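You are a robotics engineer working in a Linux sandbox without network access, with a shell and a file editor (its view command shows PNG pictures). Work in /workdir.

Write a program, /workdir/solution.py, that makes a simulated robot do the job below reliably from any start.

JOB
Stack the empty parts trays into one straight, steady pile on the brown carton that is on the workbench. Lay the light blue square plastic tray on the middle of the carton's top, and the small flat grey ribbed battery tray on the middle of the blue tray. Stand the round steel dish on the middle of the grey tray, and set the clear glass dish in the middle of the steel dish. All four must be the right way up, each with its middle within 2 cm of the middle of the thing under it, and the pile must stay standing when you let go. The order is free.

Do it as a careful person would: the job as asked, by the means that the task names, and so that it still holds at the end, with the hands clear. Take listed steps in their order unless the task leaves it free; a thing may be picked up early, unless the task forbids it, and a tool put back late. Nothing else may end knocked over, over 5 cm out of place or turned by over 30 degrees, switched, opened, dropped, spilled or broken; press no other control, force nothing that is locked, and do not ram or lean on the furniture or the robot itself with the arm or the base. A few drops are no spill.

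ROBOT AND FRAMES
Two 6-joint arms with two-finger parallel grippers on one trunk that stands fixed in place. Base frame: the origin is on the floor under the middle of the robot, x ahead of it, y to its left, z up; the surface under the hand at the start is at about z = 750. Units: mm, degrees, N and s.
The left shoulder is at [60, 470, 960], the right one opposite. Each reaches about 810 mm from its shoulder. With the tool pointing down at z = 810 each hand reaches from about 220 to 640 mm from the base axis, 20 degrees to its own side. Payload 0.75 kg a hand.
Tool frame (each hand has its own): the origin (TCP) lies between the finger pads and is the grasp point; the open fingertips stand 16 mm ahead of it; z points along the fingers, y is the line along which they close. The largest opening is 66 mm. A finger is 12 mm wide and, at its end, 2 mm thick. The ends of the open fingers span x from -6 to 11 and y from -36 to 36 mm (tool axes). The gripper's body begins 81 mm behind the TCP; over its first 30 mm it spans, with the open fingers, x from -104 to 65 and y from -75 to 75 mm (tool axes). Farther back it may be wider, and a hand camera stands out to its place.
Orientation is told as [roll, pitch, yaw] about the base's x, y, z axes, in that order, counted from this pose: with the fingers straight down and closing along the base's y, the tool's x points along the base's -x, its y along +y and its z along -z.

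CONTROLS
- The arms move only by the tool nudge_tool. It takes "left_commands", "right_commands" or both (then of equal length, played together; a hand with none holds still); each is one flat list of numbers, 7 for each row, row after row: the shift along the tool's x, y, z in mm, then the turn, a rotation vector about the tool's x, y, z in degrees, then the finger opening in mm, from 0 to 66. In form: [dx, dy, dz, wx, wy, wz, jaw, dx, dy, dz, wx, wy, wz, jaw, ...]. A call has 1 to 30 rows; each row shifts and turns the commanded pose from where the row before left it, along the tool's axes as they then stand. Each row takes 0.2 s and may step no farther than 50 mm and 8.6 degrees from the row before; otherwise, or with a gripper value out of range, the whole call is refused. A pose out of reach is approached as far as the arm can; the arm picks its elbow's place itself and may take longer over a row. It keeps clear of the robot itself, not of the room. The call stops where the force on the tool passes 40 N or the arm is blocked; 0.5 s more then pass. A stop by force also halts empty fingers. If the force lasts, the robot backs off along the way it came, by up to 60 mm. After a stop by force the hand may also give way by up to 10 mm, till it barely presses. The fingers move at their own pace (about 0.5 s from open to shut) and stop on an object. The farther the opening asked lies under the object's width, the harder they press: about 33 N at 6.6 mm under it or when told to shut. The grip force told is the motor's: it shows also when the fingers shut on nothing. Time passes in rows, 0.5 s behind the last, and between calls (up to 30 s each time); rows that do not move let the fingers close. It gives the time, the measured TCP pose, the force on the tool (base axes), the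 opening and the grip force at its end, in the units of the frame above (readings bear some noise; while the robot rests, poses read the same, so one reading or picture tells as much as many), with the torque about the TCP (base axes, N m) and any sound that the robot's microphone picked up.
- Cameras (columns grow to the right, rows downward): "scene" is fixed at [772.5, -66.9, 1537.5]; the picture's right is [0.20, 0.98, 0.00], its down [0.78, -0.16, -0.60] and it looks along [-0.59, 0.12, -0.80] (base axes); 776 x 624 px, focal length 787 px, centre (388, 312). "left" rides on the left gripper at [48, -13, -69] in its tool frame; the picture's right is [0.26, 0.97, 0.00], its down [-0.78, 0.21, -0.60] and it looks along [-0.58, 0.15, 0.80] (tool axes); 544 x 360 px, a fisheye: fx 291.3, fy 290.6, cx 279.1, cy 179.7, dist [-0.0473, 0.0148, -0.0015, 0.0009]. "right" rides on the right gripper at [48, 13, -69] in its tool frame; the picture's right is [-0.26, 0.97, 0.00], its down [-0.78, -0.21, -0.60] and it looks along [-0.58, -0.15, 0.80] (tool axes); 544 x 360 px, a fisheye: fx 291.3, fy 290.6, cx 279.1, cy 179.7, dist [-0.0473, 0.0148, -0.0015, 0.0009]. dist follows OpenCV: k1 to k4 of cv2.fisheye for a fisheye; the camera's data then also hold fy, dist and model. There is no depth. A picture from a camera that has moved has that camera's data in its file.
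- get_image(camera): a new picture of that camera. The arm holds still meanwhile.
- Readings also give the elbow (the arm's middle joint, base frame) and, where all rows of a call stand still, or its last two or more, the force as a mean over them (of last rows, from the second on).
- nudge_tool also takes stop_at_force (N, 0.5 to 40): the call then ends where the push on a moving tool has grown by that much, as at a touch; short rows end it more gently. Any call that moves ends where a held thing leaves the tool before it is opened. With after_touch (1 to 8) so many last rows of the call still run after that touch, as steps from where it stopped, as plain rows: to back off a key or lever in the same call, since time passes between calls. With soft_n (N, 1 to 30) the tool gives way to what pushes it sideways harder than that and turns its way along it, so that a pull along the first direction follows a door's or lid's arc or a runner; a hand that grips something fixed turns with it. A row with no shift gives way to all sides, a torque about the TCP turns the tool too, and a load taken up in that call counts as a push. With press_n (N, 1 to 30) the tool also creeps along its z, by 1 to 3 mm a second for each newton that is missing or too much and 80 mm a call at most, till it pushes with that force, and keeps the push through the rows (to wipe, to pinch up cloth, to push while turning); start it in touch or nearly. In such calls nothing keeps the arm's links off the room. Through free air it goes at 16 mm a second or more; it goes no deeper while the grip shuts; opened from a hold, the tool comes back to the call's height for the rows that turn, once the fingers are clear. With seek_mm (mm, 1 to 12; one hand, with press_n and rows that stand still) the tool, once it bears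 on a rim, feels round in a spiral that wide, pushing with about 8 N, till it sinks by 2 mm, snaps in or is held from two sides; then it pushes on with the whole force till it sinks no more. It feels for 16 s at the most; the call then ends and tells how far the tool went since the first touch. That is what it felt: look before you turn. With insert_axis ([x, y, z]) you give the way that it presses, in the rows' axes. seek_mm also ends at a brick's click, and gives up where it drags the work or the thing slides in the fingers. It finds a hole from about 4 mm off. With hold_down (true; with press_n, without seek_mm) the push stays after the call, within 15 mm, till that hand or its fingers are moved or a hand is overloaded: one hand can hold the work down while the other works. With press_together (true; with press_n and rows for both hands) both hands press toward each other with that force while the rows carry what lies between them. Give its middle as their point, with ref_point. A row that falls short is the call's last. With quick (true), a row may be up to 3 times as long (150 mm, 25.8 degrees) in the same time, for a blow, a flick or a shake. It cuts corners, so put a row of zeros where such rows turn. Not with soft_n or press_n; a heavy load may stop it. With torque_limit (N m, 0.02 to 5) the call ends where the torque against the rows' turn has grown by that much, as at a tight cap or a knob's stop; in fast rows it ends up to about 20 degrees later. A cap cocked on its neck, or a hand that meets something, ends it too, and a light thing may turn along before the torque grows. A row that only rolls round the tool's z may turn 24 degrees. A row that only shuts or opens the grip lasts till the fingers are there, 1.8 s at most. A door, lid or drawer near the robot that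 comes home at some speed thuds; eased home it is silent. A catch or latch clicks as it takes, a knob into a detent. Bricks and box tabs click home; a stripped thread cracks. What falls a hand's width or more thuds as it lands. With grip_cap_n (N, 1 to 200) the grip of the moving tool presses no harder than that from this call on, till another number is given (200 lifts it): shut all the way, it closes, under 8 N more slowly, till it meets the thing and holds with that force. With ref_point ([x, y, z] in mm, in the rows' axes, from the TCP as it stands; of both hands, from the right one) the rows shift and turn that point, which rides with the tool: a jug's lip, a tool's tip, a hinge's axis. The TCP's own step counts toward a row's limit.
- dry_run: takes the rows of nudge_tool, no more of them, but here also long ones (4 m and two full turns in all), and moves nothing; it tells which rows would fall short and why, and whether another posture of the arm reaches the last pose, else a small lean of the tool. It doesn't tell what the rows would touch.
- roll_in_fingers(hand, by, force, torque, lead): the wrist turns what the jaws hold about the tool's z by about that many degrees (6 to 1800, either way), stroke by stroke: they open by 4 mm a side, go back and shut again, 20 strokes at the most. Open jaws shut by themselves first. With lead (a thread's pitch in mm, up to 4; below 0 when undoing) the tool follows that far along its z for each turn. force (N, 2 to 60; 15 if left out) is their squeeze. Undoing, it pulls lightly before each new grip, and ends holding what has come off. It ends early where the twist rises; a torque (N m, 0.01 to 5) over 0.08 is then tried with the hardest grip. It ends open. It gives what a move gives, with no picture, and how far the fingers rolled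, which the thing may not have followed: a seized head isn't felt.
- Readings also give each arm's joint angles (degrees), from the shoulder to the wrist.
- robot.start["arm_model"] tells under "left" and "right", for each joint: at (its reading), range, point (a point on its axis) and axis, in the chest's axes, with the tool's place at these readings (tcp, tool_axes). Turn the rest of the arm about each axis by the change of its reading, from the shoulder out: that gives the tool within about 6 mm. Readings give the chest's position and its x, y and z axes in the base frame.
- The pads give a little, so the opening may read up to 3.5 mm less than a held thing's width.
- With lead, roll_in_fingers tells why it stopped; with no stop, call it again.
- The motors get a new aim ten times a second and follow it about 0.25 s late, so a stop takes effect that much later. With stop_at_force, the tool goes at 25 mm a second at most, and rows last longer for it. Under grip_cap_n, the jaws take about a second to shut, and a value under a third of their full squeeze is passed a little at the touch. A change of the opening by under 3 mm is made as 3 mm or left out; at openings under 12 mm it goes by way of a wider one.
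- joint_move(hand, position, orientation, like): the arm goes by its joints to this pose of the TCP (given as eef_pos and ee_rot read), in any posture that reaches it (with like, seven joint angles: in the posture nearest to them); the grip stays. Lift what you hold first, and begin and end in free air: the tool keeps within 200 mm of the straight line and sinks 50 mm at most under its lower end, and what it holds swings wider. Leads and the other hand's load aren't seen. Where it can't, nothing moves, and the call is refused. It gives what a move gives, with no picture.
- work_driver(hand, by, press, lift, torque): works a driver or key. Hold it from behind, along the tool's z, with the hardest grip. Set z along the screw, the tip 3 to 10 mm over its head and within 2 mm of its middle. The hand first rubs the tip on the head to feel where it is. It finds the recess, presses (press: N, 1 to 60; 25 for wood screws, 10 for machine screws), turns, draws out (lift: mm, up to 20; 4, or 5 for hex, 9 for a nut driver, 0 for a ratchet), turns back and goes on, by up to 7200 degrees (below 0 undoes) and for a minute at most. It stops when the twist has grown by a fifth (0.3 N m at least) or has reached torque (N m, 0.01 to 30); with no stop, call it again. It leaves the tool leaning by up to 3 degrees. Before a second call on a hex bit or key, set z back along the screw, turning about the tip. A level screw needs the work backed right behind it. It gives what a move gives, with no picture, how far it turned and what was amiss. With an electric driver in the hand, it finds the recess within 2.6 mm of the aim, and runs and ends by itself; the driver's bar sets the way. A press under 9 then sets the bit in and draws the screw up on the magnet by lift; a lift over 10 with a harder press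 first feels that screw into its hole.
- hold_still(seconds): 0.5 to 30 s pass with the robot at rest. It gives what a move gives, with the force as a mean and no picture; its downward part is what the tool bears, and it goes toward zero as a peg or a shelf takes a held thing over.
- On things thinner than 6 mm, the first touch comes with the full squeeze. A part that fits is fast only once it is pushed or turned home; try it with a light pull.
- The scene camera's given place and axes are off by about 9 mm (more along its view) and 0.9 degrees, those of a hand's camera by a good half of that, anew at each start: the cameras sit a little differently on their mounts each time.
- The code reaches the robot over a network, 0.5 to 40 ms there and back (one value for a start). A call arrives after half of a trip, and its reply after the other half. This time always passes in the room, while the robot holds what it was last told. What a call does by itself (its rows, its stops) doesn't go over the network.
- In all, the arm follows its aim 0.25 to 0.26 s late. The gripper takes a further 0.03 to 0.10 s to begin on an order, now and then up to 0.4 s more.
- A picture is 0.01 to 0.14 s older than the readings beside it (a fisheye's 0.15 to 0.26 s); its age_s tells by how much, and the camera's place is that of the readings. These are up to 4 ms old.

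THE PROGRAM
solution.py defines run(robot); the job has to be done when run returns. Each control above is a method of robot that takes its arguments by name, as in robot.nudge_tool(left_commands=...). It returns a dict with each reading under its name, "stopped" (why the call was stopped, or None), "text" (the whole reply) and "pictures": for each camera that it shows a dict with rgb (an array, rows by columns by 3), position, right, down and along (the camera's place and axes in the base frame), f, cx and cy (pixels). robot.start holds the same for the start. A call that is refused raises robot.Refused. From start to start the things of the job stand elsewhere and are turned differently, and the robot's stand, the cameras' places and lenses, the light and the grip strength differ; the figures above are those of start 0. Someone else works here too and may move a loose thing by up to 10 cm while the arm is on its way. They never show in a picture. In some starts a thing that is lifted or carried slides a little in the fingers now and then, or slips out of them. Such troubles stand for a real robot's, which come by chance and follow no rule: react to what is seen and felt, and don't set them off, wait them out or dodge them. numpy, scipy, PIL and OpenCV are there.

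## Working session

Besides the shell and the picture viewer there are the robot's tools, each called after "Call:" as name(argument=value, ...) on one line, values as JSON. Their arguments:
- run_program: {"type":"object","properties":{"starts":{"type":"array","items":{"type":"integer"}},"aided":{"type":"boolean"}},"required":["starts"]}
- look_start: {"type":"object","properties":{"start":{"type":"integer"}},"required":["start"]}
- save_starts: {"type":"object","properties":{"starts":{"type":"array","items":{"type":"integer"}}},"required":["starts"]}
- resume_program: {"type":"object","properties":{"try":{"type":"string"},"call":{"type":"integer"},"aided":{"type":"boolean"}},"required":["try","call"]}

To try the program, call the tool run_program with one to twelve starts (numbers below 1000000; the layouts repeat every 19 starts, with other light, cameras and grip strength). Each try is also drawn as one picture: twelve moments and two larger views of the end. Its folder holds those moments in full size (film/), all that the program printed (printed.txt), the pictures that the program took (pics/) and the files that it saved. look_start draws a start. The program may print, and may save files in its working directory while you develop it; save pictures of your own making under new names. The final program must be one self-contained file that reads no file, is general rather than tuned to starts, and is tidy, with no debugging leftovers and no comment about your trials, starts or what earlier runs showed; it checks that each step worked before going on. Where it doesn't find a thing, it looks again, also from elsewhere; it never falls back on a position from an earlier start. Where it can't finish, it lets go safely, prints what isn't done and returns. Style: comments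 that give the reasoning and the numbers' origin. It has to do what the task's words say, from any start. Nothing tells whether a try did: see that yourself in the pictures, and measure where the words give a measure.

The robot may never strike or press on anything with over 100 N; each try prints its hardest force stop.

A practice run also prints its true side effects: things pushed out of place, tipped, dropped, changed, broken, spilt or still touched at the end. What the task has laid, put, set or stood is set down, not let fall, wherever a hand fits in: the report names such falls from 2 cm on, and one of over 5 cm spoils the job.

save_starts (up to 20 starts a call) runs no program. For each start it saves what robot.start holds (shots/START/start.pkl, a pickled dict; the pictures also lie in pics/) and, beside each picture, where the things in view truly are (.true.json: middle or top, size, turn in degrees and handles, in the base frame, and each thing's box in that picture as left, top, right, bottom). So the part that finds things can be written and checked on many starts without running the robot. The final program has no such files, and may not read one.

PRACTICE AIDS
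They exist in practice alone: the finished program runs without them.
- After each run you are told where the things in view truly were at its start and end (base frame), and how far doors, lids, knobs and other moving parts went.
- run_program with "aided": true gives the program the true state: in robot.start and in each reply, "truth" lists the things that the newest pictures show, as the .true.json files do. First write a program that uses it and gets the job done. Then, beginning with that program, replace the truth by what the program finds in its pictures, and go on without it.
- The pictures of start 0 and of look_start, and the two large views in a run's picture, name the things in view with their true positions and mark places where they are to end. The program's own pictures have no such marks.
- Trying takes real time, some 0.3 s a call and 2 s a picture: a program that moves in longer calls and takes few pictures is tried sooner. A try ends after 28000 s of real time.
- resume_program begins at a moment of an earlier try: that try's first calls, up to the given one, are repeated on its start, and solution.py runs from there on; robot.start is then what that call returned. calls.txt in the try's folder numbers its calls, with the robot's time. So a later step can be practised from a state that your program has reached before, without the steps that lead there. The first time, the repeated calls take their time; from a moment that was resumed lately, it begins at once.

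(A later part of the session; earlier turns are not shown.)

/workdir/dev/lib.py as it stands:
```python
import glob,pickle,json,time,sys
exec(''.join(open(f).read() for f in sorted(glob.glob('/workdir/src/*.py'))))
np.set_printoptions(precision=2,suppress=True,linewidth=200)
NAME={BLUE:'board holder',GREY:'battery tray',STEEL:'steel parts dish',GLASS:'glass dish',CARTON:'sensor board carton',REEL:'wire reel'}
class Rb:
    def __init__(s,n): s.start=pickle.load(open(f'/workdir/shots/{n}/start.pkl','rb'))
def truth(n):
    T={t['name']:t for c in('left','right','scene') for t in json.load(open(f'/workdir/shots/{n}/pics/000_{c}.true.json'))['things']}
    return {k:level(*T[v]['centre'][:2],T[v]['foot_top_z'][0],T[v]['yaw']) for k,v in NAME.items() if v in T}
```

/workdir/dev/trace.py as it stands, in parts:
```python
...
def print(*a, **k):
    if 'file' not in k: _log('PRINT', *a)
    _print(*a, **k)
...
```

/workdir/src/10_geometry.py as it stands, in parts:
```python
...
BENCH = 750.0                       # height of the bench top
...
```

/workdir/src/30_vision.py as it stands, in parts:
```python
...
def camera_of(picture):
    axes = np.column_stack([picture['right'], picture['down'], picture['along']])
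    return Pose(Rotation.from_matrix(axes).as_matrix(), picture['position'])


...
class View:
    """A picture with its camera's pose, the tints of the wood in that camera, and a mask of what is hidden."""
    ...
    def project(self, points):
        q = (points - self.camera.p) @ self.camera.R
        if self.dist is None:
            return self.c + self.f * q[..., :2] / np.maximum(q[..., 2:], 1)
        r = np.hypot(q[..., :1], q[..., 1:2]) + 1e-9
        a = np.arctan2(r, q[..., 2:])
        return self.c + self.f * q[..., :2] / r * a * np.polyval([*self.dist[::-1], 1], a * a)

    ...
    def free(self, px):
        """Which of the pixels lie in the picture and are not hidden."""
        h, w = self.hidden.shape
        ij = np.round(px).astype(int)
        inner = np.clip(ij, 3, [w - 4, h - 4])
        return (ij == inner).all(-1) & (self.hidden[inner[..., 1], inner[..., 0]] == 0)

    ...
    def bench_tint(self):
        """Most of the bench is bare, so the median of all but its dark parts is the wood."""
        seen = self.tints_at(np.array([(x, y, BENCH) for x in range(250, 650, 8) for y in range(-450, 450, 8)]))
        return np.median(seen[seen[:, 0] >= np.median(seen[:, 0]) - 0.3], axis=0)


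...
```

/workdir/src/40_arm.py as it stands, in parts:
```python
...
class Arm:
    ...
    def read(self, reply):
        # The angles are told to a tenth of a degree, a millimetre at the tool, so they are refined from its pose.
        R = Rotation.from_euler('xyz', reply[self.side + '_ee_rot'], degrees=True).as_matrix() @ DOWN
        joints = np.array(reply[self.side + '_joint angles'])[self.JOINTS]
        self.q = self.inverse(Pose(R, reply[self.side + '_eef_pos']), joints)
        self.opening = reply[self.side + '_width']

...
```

```bash
cd /workdir; cat > dev/rank.py <<'E'
exec(open('/workdir/dev/lib.py').read())
import os
D={int(s.split('/')[-1]):s for s in glob.glob('/workdir/shots/*')}
D.update({int(s.split('start')[-1]):s for s in glob.glob('/workdir/runs/02[016]*')})
intr={s:Rb(0).start['pictures'][s] for s in('left','right','scene')}
R=[]
for n,d in sorted(D.items()):
    for s in('left','right','scene'):
        j=json.load(open(f'{d}/pics/000_{s}.json')); rgb=cv2.imread(f'{d}/pics/000_{s}.png')[...,::-1]
        pic={**intr[s],**{k:v for k,v in j.items() if k in intr[s]},'rgb':rgb}; v=View(pic,camera_of(pic)); w=v.bench_tint()
        px=v.project(np.array([(x, y, BENCH) for x in range(250, 650, 8) for y in range(-450, 450, 8)])); px=np.round(px[v.free(px)]).astype(int)
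        g=rgb.astype(np.float32).mean(2); c=rgb[px[:,1],px[:,0]]; lit=c.mean(1)>np.median(c.mean(1))*0.75
        gr=np.hypot(*np.gradient(cv2.GaussianBlur(g,(0,0),0.5))); rng=cv2.dilate(g,np.ones((9,9)))-cv2.erode(g,np.ones((9,9)))
        sharp=np.percentile((gr/(rng+1))[rng>90],95)
        ch=rgb[...,2].astype(np.float32)-rgb[...,0]; noise=np.median(np.abs(ch-cv2.GaussianBlur(ch,(0,0),1.5))[px[lit,1],px[lit,0]])
        R.append((n,s,w[0],w[1],(c[lit,1]>=250).mean(),sharp,noise))
for name,k,sg in(('bright',2,-1),('dark',2,1),('blue',3,-1),('red',3,1),('blur',5,1),('sharp',5,-1),('noise',6,-1)):
    for grp in(('left',),('right',),('scene',)):
        a=sorted([r for r in R if r[1] in grp],key=lambda r:sg*r[k])
        print(name,grp[0],' '.join('%d:%.2f'%(r[0],r[k]) for r in a[:6]),'| med %.2f'%a[len(a)//2][k])
print([r for r in R if r[0]==307 and r[1]=='left'],len(D))
E
python3 dev/rank.py
```

```text
bright left 306:5.60 2:5.60 212:5.60 269:5.60 108:5.60 303:5.60 | med 5.38
bright right 272:5.59 22:5.55 228:5.54 14:5.53 37:5.53 231:5.52 | med 5.34
bright scene 2:5.58 220:5.56 236:5.55 306:5.50 250:5.49 276:5.49 | med 5.35
dark left 117:4.12 30:5.01 15:5.03 282:5.11 243:5.13 217:5.14 | med 5.38
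dark right 116:5.09 281:5.11 236:5.12 282:5.15 213:5.15 19:5.18 | med 5.34
dark scene 296:5.11 295:5.11 201:5.12 294:5.14 219:5.15 214:5.15 | med 5.35
blue left 117:0.13 250:0.03 231:0.03 269:-0.00 108:-0.00 212:-0.00 | med -0.24
blue right 272:-0.02 243:-0.06 228:-0.10 231:-0.11 307:-0.11 207:-0.13 | med -0.25
blue scene 2:-0.03 220:-0.10 212:-0.11 236:-0.11 264:-0.13 7:-0.15 | med -0.25
red left 214:-0.39 8:-0.37 20:-0.36 219:-0.35 104:-0.35 34:-0.34 | med -0.24
red right 27:-0.41 226:-0.39 236:-0.38 219:-0.36 18:-0.36 280:-0.36 | med -0.25
red scene 34:-0.42 102:-0.40 108:-0.39 297:-0.38 254:-0.37 214:-0.36 | med -0.25
blur left 250:0.28 290:0.29 284:0.29 38:0.29 281:0.29 248:0.29 | med 0.36
blur right 262:0.29 243:0.30 252:0.30 212:0.30 293:0.30 29:0.30 | med 0.35
blur scene 265:0.35 15:0.36 284:0.36 19:0.36 310:0.36 23:0.36 | med 0.38
sharp left 2:0.42 306:0.42 279:0.41 108:0.41 303:0.41 293:0.40 | med 0.36
sharp right 277:0.39 254:0.39 311:0.39 292:0.38 256:0.38 111:0.38 | med 0.35
sharp scene 279:0.40 2:0.40 17:0.40 252:0.40 261:0.40 203:0.40 | med 0.38
noise left 285:1.98 202:1.69 33:1.67 25:1.63 275:1.63 268:1.62 | med 1.07
noise right 277:2.13 24:1.88 228:1.88 117:1.77 311:1.75 207:1.74 | med 1.19
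noise scene 250:2.11 306:1.99 236:1.98 258:1.97 276:1.94 14:1.76 | med 1.22
[(307, 'left', np.float32(5.554757), np.float32(-0.1076529), np.float64(0.5725980180956485), np.float32(0.3193745), np.float32(1.288681))] 170
```

```bash
cd /workdir && ls && ls src dev old && wc -l solution.py src/*.py && cat dev/build.sh && [ -d old/src_v7 ] || (cp -r src old/src_v7 && cp solution.py old/solution_v7.py && echo backed up)
```

```text
__pycache__
crops.py
dev
old
pics
runs
shots
solution.py
src
start0
dev:
base0.py
bench_scene.py
bench_sight.py
build.sh
confuse.py
core.py
det0.pkl
det0.py
det1.py
dims.py
ed.py
exp1.py
exp2.py
exp3.py
expc.py
fingerfit.py
gather.py
gload.py
hyst.py
inject_a.py
inject_b.py
jl.py
kin0.py
lg.sh
lib.py
mont.py
mounts.pkl
plat.py
rank.py
ring.py
show.py
sum.py
surv.pkl
surv.py
surv2.py
t1.py
t10.py
t11.py
t12.py
t13.py
t2.py
t4.py
t5.py
t6.py
t7.py
t8.py
t9.py
trace.py
views.py
zoom.py

old:
10_vision.py
20_arm.py
solution_v6.py
src_v2
src_v3
src_v4
src_v5
src_v6

src:
10_geometry.py
20_things.py
30_vision.py
40_arm.py
50_plan.py
60_job.py
  1377 solution.py
    88 src/10_geometry.py
   169 src/20_things.py
   253 src/30_vision.py
   198 src/40_arm.py
    97 src/50_plan.py
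   572 src/60_job.py
  2754 total
#!/bin/sh
cd /workdir; if [ "$1" = final ]; then cat src/*.py > solution.py; else cat src/*.py dev/trace.py > solution.py; fi; python3 -m py_compile solution.py && wc -l solution.py
backed up
```

```bash
cd /workdir && sed -n 1,480p solution.py
```

```text
"""Stacks the blue tray, the grey tray, the steel dish and the glass dish on the carton.

The arms' readings are off by millimetres and degrees, the scene camera by centimetres, and there is no depth.
So every thing is measured by fitting its known edges to a picture, and what decides is always seen in one
picture of the hand's camera: first the thing beside the fingers, then the held thing over the pile. Errors of
the readings shift both alike and drop out.

For each layer, from the bottom up: look at the pile and at the thing, choose arm and grasp, pinch a wall (the
things are all wider than the jaws open), look how it sits in the fingers, line it up, lower it till it stands,
let go, and look whether it sits well. A step that fails raises Trouble; the hand is then freed and the layer is
begun again from what the cameras show.

Units are mm and degrees. Poses are in the base frame unless a comment says otherwise.
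"""
import copy
import itertools
from collections import namedtuple

import cv2
import numpy as np
from scipy.spatial.transform import Rotation

BENCH = 750.0                       # height of the bench top
DOWN = np.diag([-1.0, 1.0, -1.0])   # the tool's axes at roll = pitch = yaw = 0


class Trouble(Exception):
    """A step did not work out; the message says what was seen or felt."""


# ---------------------------------------------------------------------------------------------------------------------
# Poses

def turn(vector):
    return Rotation.from_rotvec(vector, degrees=True).as_matrix()


def turn_of(R):
    return Rotation.from_matrix(R).as_rotvec(degrees=True)


def wrap(angle, period=360):
    return (angle + period / 2) % period - period / 2


class Pose:
    """A frame with axes R and origin p. Calling it maps points out of the frame."""

    def __init__(self, R, p):
        self.R, self.p = np.array(R, float), np.array(p, float)

    def __matmul__(self, other):
        return Pose(self.R @ other.R, self.R @ other.p + self.p)

    def __call__(self, points):
        return np.asarray(points) @ self.R.T + self.p

    def inv(self):
        return Pose(self.R.T, -self.R.T @ self.p)

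    def moved(self, step):
        """Shifted by step[:3] and turned about its own origin by step[3:], in outer axes."""
        return Pose(turn(step[3:]) @ self.R if len(step) > 3 else self.R, self.p + step[:3])

    def raised(self, height):
        return self.moved([0, 0, height])

    def minus(self, other):
        """The step that moves the other pose onto this one."""
        return np.r_[self.p - other.p, turn_of(self.R @ other.R.T)]

    def beside(self, other):
        """The horizontal distance."""
        return np.linalg.norm(self.p[:2] - other.p[:2])

    @property
    def yaw(self):
        return np.degrees(np.arctan2(self.R[1, 0] - self.R[0, 1], self.R[0, 0] + self.R[1, 1]))

    @property
    def tilt(self):
        return np.degrees(np.arccos(np.clip(self.R[2, 2], -1, 1)))


def level(x, y, z, yaw=0):
    return Pose(turn([0, 0, yaw]), [x, y, z])


# ---------------------------------------------------------------------------------------------------------------------
# The things. Each has its frame in the middle of its underside; the sizes are measured on the things.

# An edge is a table of points: x, y, z, the edge's direction, and how it looks. Edges run anticlockwise, so that
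# "inside" is on their left. The looks: any contrast; bluer inside than the wood or cardboard outside; darker
# inside; a thin dark line.
ANY, BLUER, DARKER, LINE = range(4)


def segment(a, b, look=ANY, step=3):
    a, b = np.array(a, float), np.array(b, float)
    length = np.linalg.norm(b - a)
    n = max(2, round(length / step))
    points = a + (b - a) * ((np.arange(n) + 1) / (n + 1))[:, None]
    return np.column_stack([points, np.tile((b - a) / length, (n, 1)), np.full(n, look)])


def circle(radius, z, look=ANY, n=90):
    a = np.arange(n) * 2 * np.pi / n
    c, s, one = np.cos(a), np.sin(a), np.ones(n)
    return np.column_stack([radius * c, radius * s, z * one, -s, c, 0 * one, look * one])


def corners(hx, hy):
    return [(hx, -hy), (hx, hy), (-hx, hy), (-hx, -hy)]


def rectangle(hx, hy, z, look=ANY, step=3):
    c = corners(hx, hy)
    return np.vstack([segment((*c[i - 1], z), (*c[i], z), look, step) for i in range(4)])


def box_edges(eye, half, heights, look):
    """A box's outline as seen from eye, and the top edges inside it; heights are those of its x and its y sides."""
    c = corners(*half)
    facing = [eye[0] > half[0], eye[1] > half[1], eye[0] < -half[0], eye[1] < -half[1]]
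    z = [0 if facing[i] else heights[i % 2] for i in range(4)]
    outline = [segment((*c[i], z[i]), (*c[(i + 1) % 4], z[i]), look) for i in range(4)]
    outline += [segment((*c[i], z[i - 1]), (*c[i], z[i]), look) for i in range(4) if abs(z[i] - z[i - 1]) > 10]
    creases = [segment((*c[i], heights[i % 2]), (*c[(i + 1) % 4], heights[i % 2])) for i in range(4) if facing[i]]
    return outline, creases


Grip = namedtuple('Grip', [
    'walls',    # where it can be pinched: direction of the wall -> its distance from the middle
    'back',     # how far along the wall, toward the robot, the fingers are set from its middle
    'slope',    # the wall's slope from upright; the hand is rolled by as much, so that the thing hangs level
    'tip',      # height of the fingertips over the thing's underside
    'depth',    # how far they then are below the top of the wall
    'opening',  # of the jaws on the way down: about 10 mm of room on each side of the wall
    'shut',     # the opening asked for: far enough under the width for the full squeeze
    'width',    # the range in which the opening reads when the wall is held; empty jaws read 0
])


class Thing:
    """A part of the pile.

    half, height: half its length and width (or its radius), and its height.
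    seat: how far over its underside the next layer comes to rest.
    top: its upper edges, by which it is first spotted.
    edges(eye, piled): the edges that show from eye; in the pile or in the hand the background is not known.
    blueness: the range of log(blue / red) on it, less that of the wood, wide enough for light and shade.
    blur: how well its edges are defined, in mm.
    sure: the least score that counts as seeing it where it is expected; clean edges allow a higher bar.
    """
    round = False
    under = None
    blur = 0.5
    sure = 0.48

    def __str__(self):
        return self.name

    @property
    def radius(self):
        return self.half[0] if self.round else np.hypot(*self.half)

    def body(self, pose):
        """Points whose convex hull is the thing."""
        if self.round:
            outline = circle(self.half[0], 0, n=24)[:, :2]
        else:
            outline = [*corners(*self.half), *rectangle(*self.half, 0, step=15)[:, :2]]
        return pose([(x, y, z) for x, y in outline for z in (0, self.height)])

    def gap(self, pose, points):
        """How far each point lies outside the thing, sideways or above."""
        q = pose.inv()(points)
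        side = np.hypot(q[:, 0], q[:, 1]) - self.half[0] if self.round else (np.abs(q[:, :2]) - self.half).max(1)
        return np.maximum(side, q[:, 2] - self.height)


class Carton(Thing):
    name, half, height, seat = 'carton', (55, 75), 50, 50
    top = rectangle(55, 75, 50, step=1.5)
    blueness = (-0.7, 0.02)

    def edges(self, eye, piled):
        outline, creases = box_edges(eye, self.half, (50, 50), ANY)
        return np.vstack(outline + creases)


class BlueTray(Thing):
    """Its wall is 4 mm thick and stands only 5.5 mm over its floor, so the inner finger goes right down to that."""
    name, half, height, seat = 'blue tray', (52, 45), 14, 8.5
    top = np.vstack([rectangle(52, 45, 14, step=1.5), rectangle(48, 41, 14, step=1.5)])
    blueness = (0.2, 1.2)
    sure = 0.62
    grip = Grip(walls={0: 43, 90: 50, 180: 43, 270: 50}, back=0, slope=0, tip=10.5, depth=5,
                opening=22, shut=0, width=(1.2, 6))

    def edges(self, eye, piled):
        outline, _ = box_edges(eye, (51.8, 44.8), (13.8, 13.8), BLUER)
        return np.vstack(outline + [rectangle(48, 41, 13.8, DARKER, 5)])


class GreyTray(Thing):
    """A 3 mm plate with five ribs. It is held across the inner three, which keeps the fingers within its outline
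    and so clear of the blue tray's wall."""
    name, half, height, seat = 'grey tray', (32, 42), 8, 8
    top = np.vstack([segment((-32, y, 8), (32, y, 8), step=1.5) for y in (-41, -20.5, 0, 20.5, 41)]
                    + [segment((x, -42, 8), (x, 42, 8), step=1) for x in (-32, 32)])
    blueness = (0.12, 0.9)
    sure = 0.58
    grip = Grip(walls={0: 0, 180: 0}, back=15, slope=0, tip=5, depth=5, opening=60, shut=30, width=(38, 45))

    def edges(self, eye, piled):
        outline, _ = box_edges(eye, self.half, (3, 8), ANY if piled else BLUER)
        # A rib is 2 mm thick, and it is its near edge that shows.
        ribs = [y + np.sign(eye[1] - y) for y in (-20.5, 0, 20.5)]
        return np.vstack(outline + [segment((-32, y, 8), (32, y, 8), step=6) for y in ribs])


class SteelDish(Thing):
    """Its wall flares, and the glass dish comes to rest on that wall, not on the bottom."""
    name, half, height, seat, round = 'steel dish', (45, 45), 25, 14.5, True
    top = circle(44.5, 25, n=180)
    blueness = (0.07, 1.2)
    grip = Grip(walls=dict.fromkeys(range(0, 360, 15), 42.5), back=0, slope=18.5, tip=10, depth=15,
                opening=26, shut=0, width=(0.25, 5))

    def edges(self, eye, piled):
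        return circle(45, 25, ANY if piled else BLUER)


class GlassDish(Thing):
    """Only its rim shows, as a dark line. It is held high, so that the outer finger stays over the steel rim."""
    name, half, height, seat, round = 'glass dish', (42, 42), 32, None, True
    top = circle(41, 32, n=180)
    blueness = (-0.3, 0.28)
    blur = 1
    grip = Grip(walls=dict.fromkeys(range(0, 360, 15), 40.5), back=0, slope=2, tip=19, depth=13,
                opening=26, shut=0, width=(1, 6))

    def edges(self, eye, piled):
        return circle(40.5, 32, LINE)


class Reel(Thing):
    """The blue tray may lie on it; afterwards it is in the hands' way."""
    name, half, height, round = 'wire reel', (36, 36), 40, True


ORDER = CARTON, BLUE, GREY, STEEL, GLASS = Carton(), BlueTray(), GreyTray(), SteelDish(), GlassDish()
BLUE.under, GREY.under, STEEL.under, GLASS.under = ORDER[:-1]
REEL = Reel()


# ---------------------------------------------------------------------------------------------------------------------
# Vision

WORKSPACE = np.array([[150, -560], [690, 560]])     # least and greatest x, y at which a hand can take something


def camera_of(picture):
    axes = np.column_stack([picture['right'], picture['down'], picture['along']])
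    return Pose(Rotation.from_matrix(axes).as_matrix(), picture['position'])


def tints(colours):
    """Lightness, blueness and greenness as logarithms, so that exposure and colour cast only add to them."""
    r, g, b = np.moveaxis(np.log(colours), -1, 0)
    return np.stack([(r + g + b) / 3, b - r, g - (r + b) / 2], -1)


class View:
    """A picture with its camera's pose, the tints of the wood in that camera, and a mask of what is hidden."""

    def __init__(self, picture, camera, wood=(0, 0, 0)):
        # The offset and the blur keep the grain of dark pixels out of the logarithms.
        self.rgb = cv2.GaussianBlur(picture['rgb'].astype(np.float32) + 16, (0, 0), 0.7)
        self.camera = camera
        self.f = np.array([picture['f'], picture.get('fy', picture['f'])])
        self.c = np.array([picture['cx'], picture['cy']])
        self.dist = picture['dist'] if picture.get('model') == 'fisheye' else None
        self.hidden = np.zeros(self.rgb.shape[:2], np.uint8)
        self.wood = wood

    def project(self, points):
        q = (points - self.camera.p) @ self.camera.R
        if self.dist is None:
            return self.c + self.f * q[..., :2] / np.maximum(q[..., 2:], 1)
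        r = np.hypot(q[..., :1], q[..., 1:2]) + 1e-9
        a = np.arctan2(r, q[..., 2:])
        return self.c + self.f * q[..., :2] / r * a * np.polyval([*self.dist[::-1], 1], a * a)

    def colours(self, px):
        px = px.astype(np.float32)
        return cv2.remap(self.rgb, px[..., 0], px[..., 1], cv2.INTER_LINEAR, borderMode=cv2.BORDER_REPLICATE)

    def free(self, px):
        """Which of the pixels lie in the picture and are not hidden."""
        h, w = self.hidden.shape
        ij = np.round(px).astype(int)
        inner = np.clip(ij, 3, [w - 4, h - 4])
        return (ij == inner).all(-1) & (self.hidden[inner[..., 1], inner[..., 0]] == 0)

    def tints_at(self, points):
        px = self.project(points)
        return tints(self.colours(px[None])[0])[self.free(px)]

    def without(self, *bodies):
        """A copy in which whatever lies behind these convex point sets, or within 3 pixels of them, is hidden."""
        view = copy.copy(self)
        view.hidden = self.hidden.copy()
        for points in bodies:
            hull = cv2.convexHull(np.clip(self.project(points), -3000, 3000).astype(np.int32))
            cv2.fillConvexPoly(view.hidden, hull, 1)
            cv2.polylines(view.hidden, [hull], True, 1, 7)
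        return view

    def bench_tint(self):
        """Most of the bench is bare, so the median of all but its dark parts is the wood."""
        seen = self.tints_at(np.array([(x, y, BENCH) for x in range(250, 650, 8) for y in range(-450, 450, 8)]))
        return np.median(seen[seen[:, 0] >= np.median(seen[:, 0]) - 0.3], axis=0)


def edge_peaks(view, px, normal, look, reach):
    """Looks up to reach pixels along each normal for edges of the right look; returns their offsets and strengths."""
    # Half-pixel steps. Each place is judged against what lies 3.5 pixels (7 steps) to either side of it.
    k = np.arange(-reach - 4, reach + 4.1, 0.5)
    at = px[:, None] + k[None, :, None] * normal[:, None]
    profile = view.colours(at)
    slope = ((profile[:, 2:] - profile[:, :-2]) / cv2.blur(profile, (21, 1))[:, 1:-1])[:, 6:-6]
    bluer = slope[..., 2] - slope[..., 0]
    light, blue, _ = np.moveaxis(tints(profile), -1, 0)
    brown_outside = np.clip((0.5 + view.wood[1] - blue[:, :-14]) / 0.2, 0, 1)
    left, right = light[:, :-14], light[:, 14:]
    line = (np.minimum(left, right) + (left + right) / 2) / 2 - light[:, 7:-7]
    response = np.choose(look.astype(int)[:, None], [np.sqrt((slope ** 2).mean(2) + bluer ** 2),
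                                                     1.5 * bluer * brown_outside, -slope.mean(2), 0.5 * line])
    a, b, c = response[:, :-2], response[:, 1:-1], response[:, 2:]
    peak = (b > a) & (b >= c) & (b > 0) & view.free(at[:, 8:-8])
    where = k[8:-8] + 0.25 * (a - c) / np.minimum(a - 2 * b + c, -1e-6) * peak
    # A change of 6 % a pixel, a little more than the wood's grain has, counts half. The strength levels off at 1,
    # so that a stark edge nearby does not outvote the faint one that is meant.
    return where, peak * b ** 2 / (b ** 2 + 0.06 ** 2)


# A weight is the inverse of a pose's 6 x 6 covariance. A fit's score is how well the edges in view lie on edges in
# the picture (0 to 1; about 0.8 on the thing itself, seldom over 0.5 on anything else), seen is the share of them
# in view, and surprise is the squared distance from the belief in standard deviations.
Belief = namedtuple('Belief', 'pose weight')
Fit = namedtuple('Fit', 'pose weight score seen surprise')


def believe(pose, sigma, frame=None):
    """A belief with these standard deviations along and about the frame's axes (upright at the pose if left out)."""
    frame = frame or level(*pose.p)
    levers = np.radians(np.cross(frame.R.T, pose.p - frame.p)).T
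    G = np.block([[frame.R, levers], [np.zeros((3, 3)), frame.R]]) * sigma
    return Belief(pose, np.linalg.inv(G @ G.T))


def loosened(weight, sigma):
    return np.linalg.inv(np.linalg.inv(weight) + np.diag(sigma) ** 2)


def spread(weight):
    """The standard deviation of the position in its least certain horizontal direction."""
    return np.sqrt(np.linalg.eigvalsh(np.linalg.inv(weight)[:2, :2]).max())


def fit(view, edges, blur, belief, pose, reaches):
    """Moves pose till the edges lie on those in the picture, searching less far (in pixels) in each round."""
    for reach in reaches:
        model = edges(pose.inv()(view.camera.p))
        free = view.free(view.project(pose(model[:, :3])))
        if free.sum() < 12:
            return Fit(pose, belief.weight, 0, 0, 0)
        points, along, look = pose(model[free, :3]), model[free, 3:6] @ pose.R.T, model[free, 6]
        px = view.project(points)
        normal = (view.project(points + 0.1 * along) - px)[:, ::-1] * [1, -1]
        normal /= np.linalg.norm(normal, axis=1, keepdims=True) + 1e-9
        where, strength = edge_peaks(view, px, normal, look, reach)
        by_shift = np.column_stack([((view.project(points + 0.1 * e) - px) * normal).sum(1) * 10 for e in np.eye(3)])
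        J = np.hstack([by_shift, np.radians(np.cross(points - pose.p, by_shift))])
        slack = blur * np.linalg.norm(by_shift, axis=1)
        pull = belief.weight @ belief.pose.minus(pose)
        step = np.zeros(6)
        # Each point is drawn to all the peaks near it, in a narrowing window. Neighbouring points err alike, so a
        # whole outline counts as only 25 measurements; a point without a fair peak counts for little.
        for part in np.linspace(0.6, 0.35, 8):
            window = np.hypot(part * reach, slack / 2)
            w = strength ** 2 * np.exp(-0.5 * ((where - (J @ step)[:, None]) / window[:, None]) ** 2)
            total = w.sum(1)
            trust = total / (total + 0.15) * 25 / len(model) / ((part * reach) ** 2 / 2 + slack ** 2)
            weight = J.T @ (J * trust[:, None]) + belief.weight
            step = np.linalg.solve(weight, J.T @ (trust * (w * where).sum(1) / (total + 1e-9)) + pull)
        pose = pose.moved(step)
    miss = (where - (J @ step)[:, None]) / np.hypot(0.9, slack / 2)[:, None]
    change = pose.minus(belief.pose)
    return Fit(pose, weight, (strength * np.exp(-0.5 * miss ** 2)).max(1).mean(), free.mean(),
               change @ belief.weight @ change)


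def quality(found):
    """The score, lowered where little is in view, since a short piece of an outline fits in many places."""
    return found.score * found.seen ** 0.35


def track(view, thing, belief, piled=False, starts=()):
    """The best fit close to a believed pose, with a bias to unsurprising ones; further fits begin at starts."""
    def edges(eye):
        return thing.edges(eye, piled)

    fits = [fit(view, edges, thing.blur, belief, belief.pose, (5, 4, 3))]
    fits += [fit(view, edges, thing.blur, belief, start, (14, 8, 5, 3, 3)) for start in (belief.pose, *starts)]
    return max(fits, key=lambda found: quality(found) - 0.008 * min(found.surprise, 15))


def around(pose, distance):
    return [pose.moved((distance * x, distance * y, 0)) for x, y in ((1, 0), (-1, 0), (0, 1), (0, -1))]


def likely_poses(view, thing, z, region=WORKSPACE, count=6):
    """Where in the region the thing's top edges match best, if it stands level at height z."""
    # The picture is redrawn as seen from above in the plane of those edges, at 1.5 mm a pixel. The match goes by the
    # direction of the edges there (as a doubled angle, which drops their sign), in steps of 3 mm and 5 degrees.
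    xs, ys = (np.arange(low - thing.radius, high + thing.radius, 1.5) for low, high in np.transpose(region))
    px = view.project(np.stack(np.broadcast_arrays(xs[:, None], ys[None], z + thing.height), -1))
    gx, gy = np.gradient(tints(view.colours(px))[..., :2] * view.free(px)[..., None], axis=(0, 1))
    inner = cv2.erode(view.free(px).astype(np.uint8), None)
    xx, yy, xy = ((a * b).sum(2) * inner for a, b in ((gx, gx), (gy, gy), (gx, gy)))
    field = np.dstack([xx - yy, 2 * xy]) / (xx + yy + 0.04 ** 2)[..., None]
    field = cv2.GaussianBlur(field, (0, 0), 1)[::2, ::2].astype(np.float32)
    yaws = np.arange(0, 1 if thing.round else 180, 5)
    half = int(thing.radius / 3) + 2
    match = []
    for yaw in yaws:
        R = turn([0, 0, yaw])
        cells, along = np.round(thing.top[:, :3] @ R[:2].T / 3).astype(int) + half, thing.top[:, 3:6] @ R[:2].T
        template = np.zeros((2 * half + 1, 2 * half + 1, 2), np.float32)
        np.add.at(template, tuple(cells.T), np.c_[along[:, 1] ** 2 - along[:, 0] ** 2, -2 * along.prod(1)])
        match.append(sum(cv2.filter2D(field[..., c], -1, template[..., c], borderType=cv2.BORDER_CONSTANT)
                         for c in (0, 1)))
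    match = np.array(match)[:, half:-half, half:-half]
    for _ in range(count):
        a, i, j = np.unravel_index(match.argmax(), match.shape)
        yield level(xs[2 * (i + half)], ys[2 * (j + half)], z, yaws[a])
        match[np.abs(wrap(yaws - yaws[a], 180)) < 30, max(0, i - 4):i + 5, max(0, j - 4):j + 5] = -np.inf


def has_its_colour(view, thing, pose):
    """Tells the thing from circuit boards, tools and cords of a like outline."""
    grid = np.mgrid[-1:1:19j, -1:1:19j].reshape(2, -1).T * thing.half * (0.6 if thing.round else 0.9)
    inside = view.tints_at(pose(np.c_[grid, np.full(len(grid), thing.height)]))
    if len(inside) < 15:
        return False
    light, blue, green = np.median(inside, axis=0)
    if thing.round:
        # A magnifying glass is as round as the dishes, but shows the wood within a broad black rim. That rim is
        # darker than the wood around by 0.75 or more; the steel's wall by 0.6 at most, and then the steel is bluer.
        rim, outside = (view.tints_at(pose(np.vstack([circle(r, thing.height)[:, :3] for r in radii])))
                        for radii in ((38, 40, 42, 44), (54, 57, 60)))
        if len(rim) and len(outside):
            rim, outside = np.median(rim, axis=0), np.median(outside, axis=0)
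            if rim[0] < outside[0] - 0.6 and blue < outside[1] + 0.35:
                return False
    if light > 5.52 and thing in (BLUE, STEEL):     # over 234 of 255: the colour is washed out
        return True
    return thing.blueness[0] < blue - view.wood[1] < thing.blueness[1] and abs(green - view.wood[2]) < 0.14


def search(view, thing, z, guesses, piled=False, load=()):
    """The plausible fits of the thing near these poses; load is what stands on it, as points in its own frame."""
    def attempt(pose, reach):
        # Height and tilt are left loose, because the camera's own pose is off. A lone rim says too little on tilt.
        tilt = 0.7 if thing is GLASS else 3
        for reaches in ((reach, 8, 5), (3, 2)):
            belief = believe(level(*pose.p[:2], z, pose.yaw), (12, 12, 8, tilt, tilt, 6))
```

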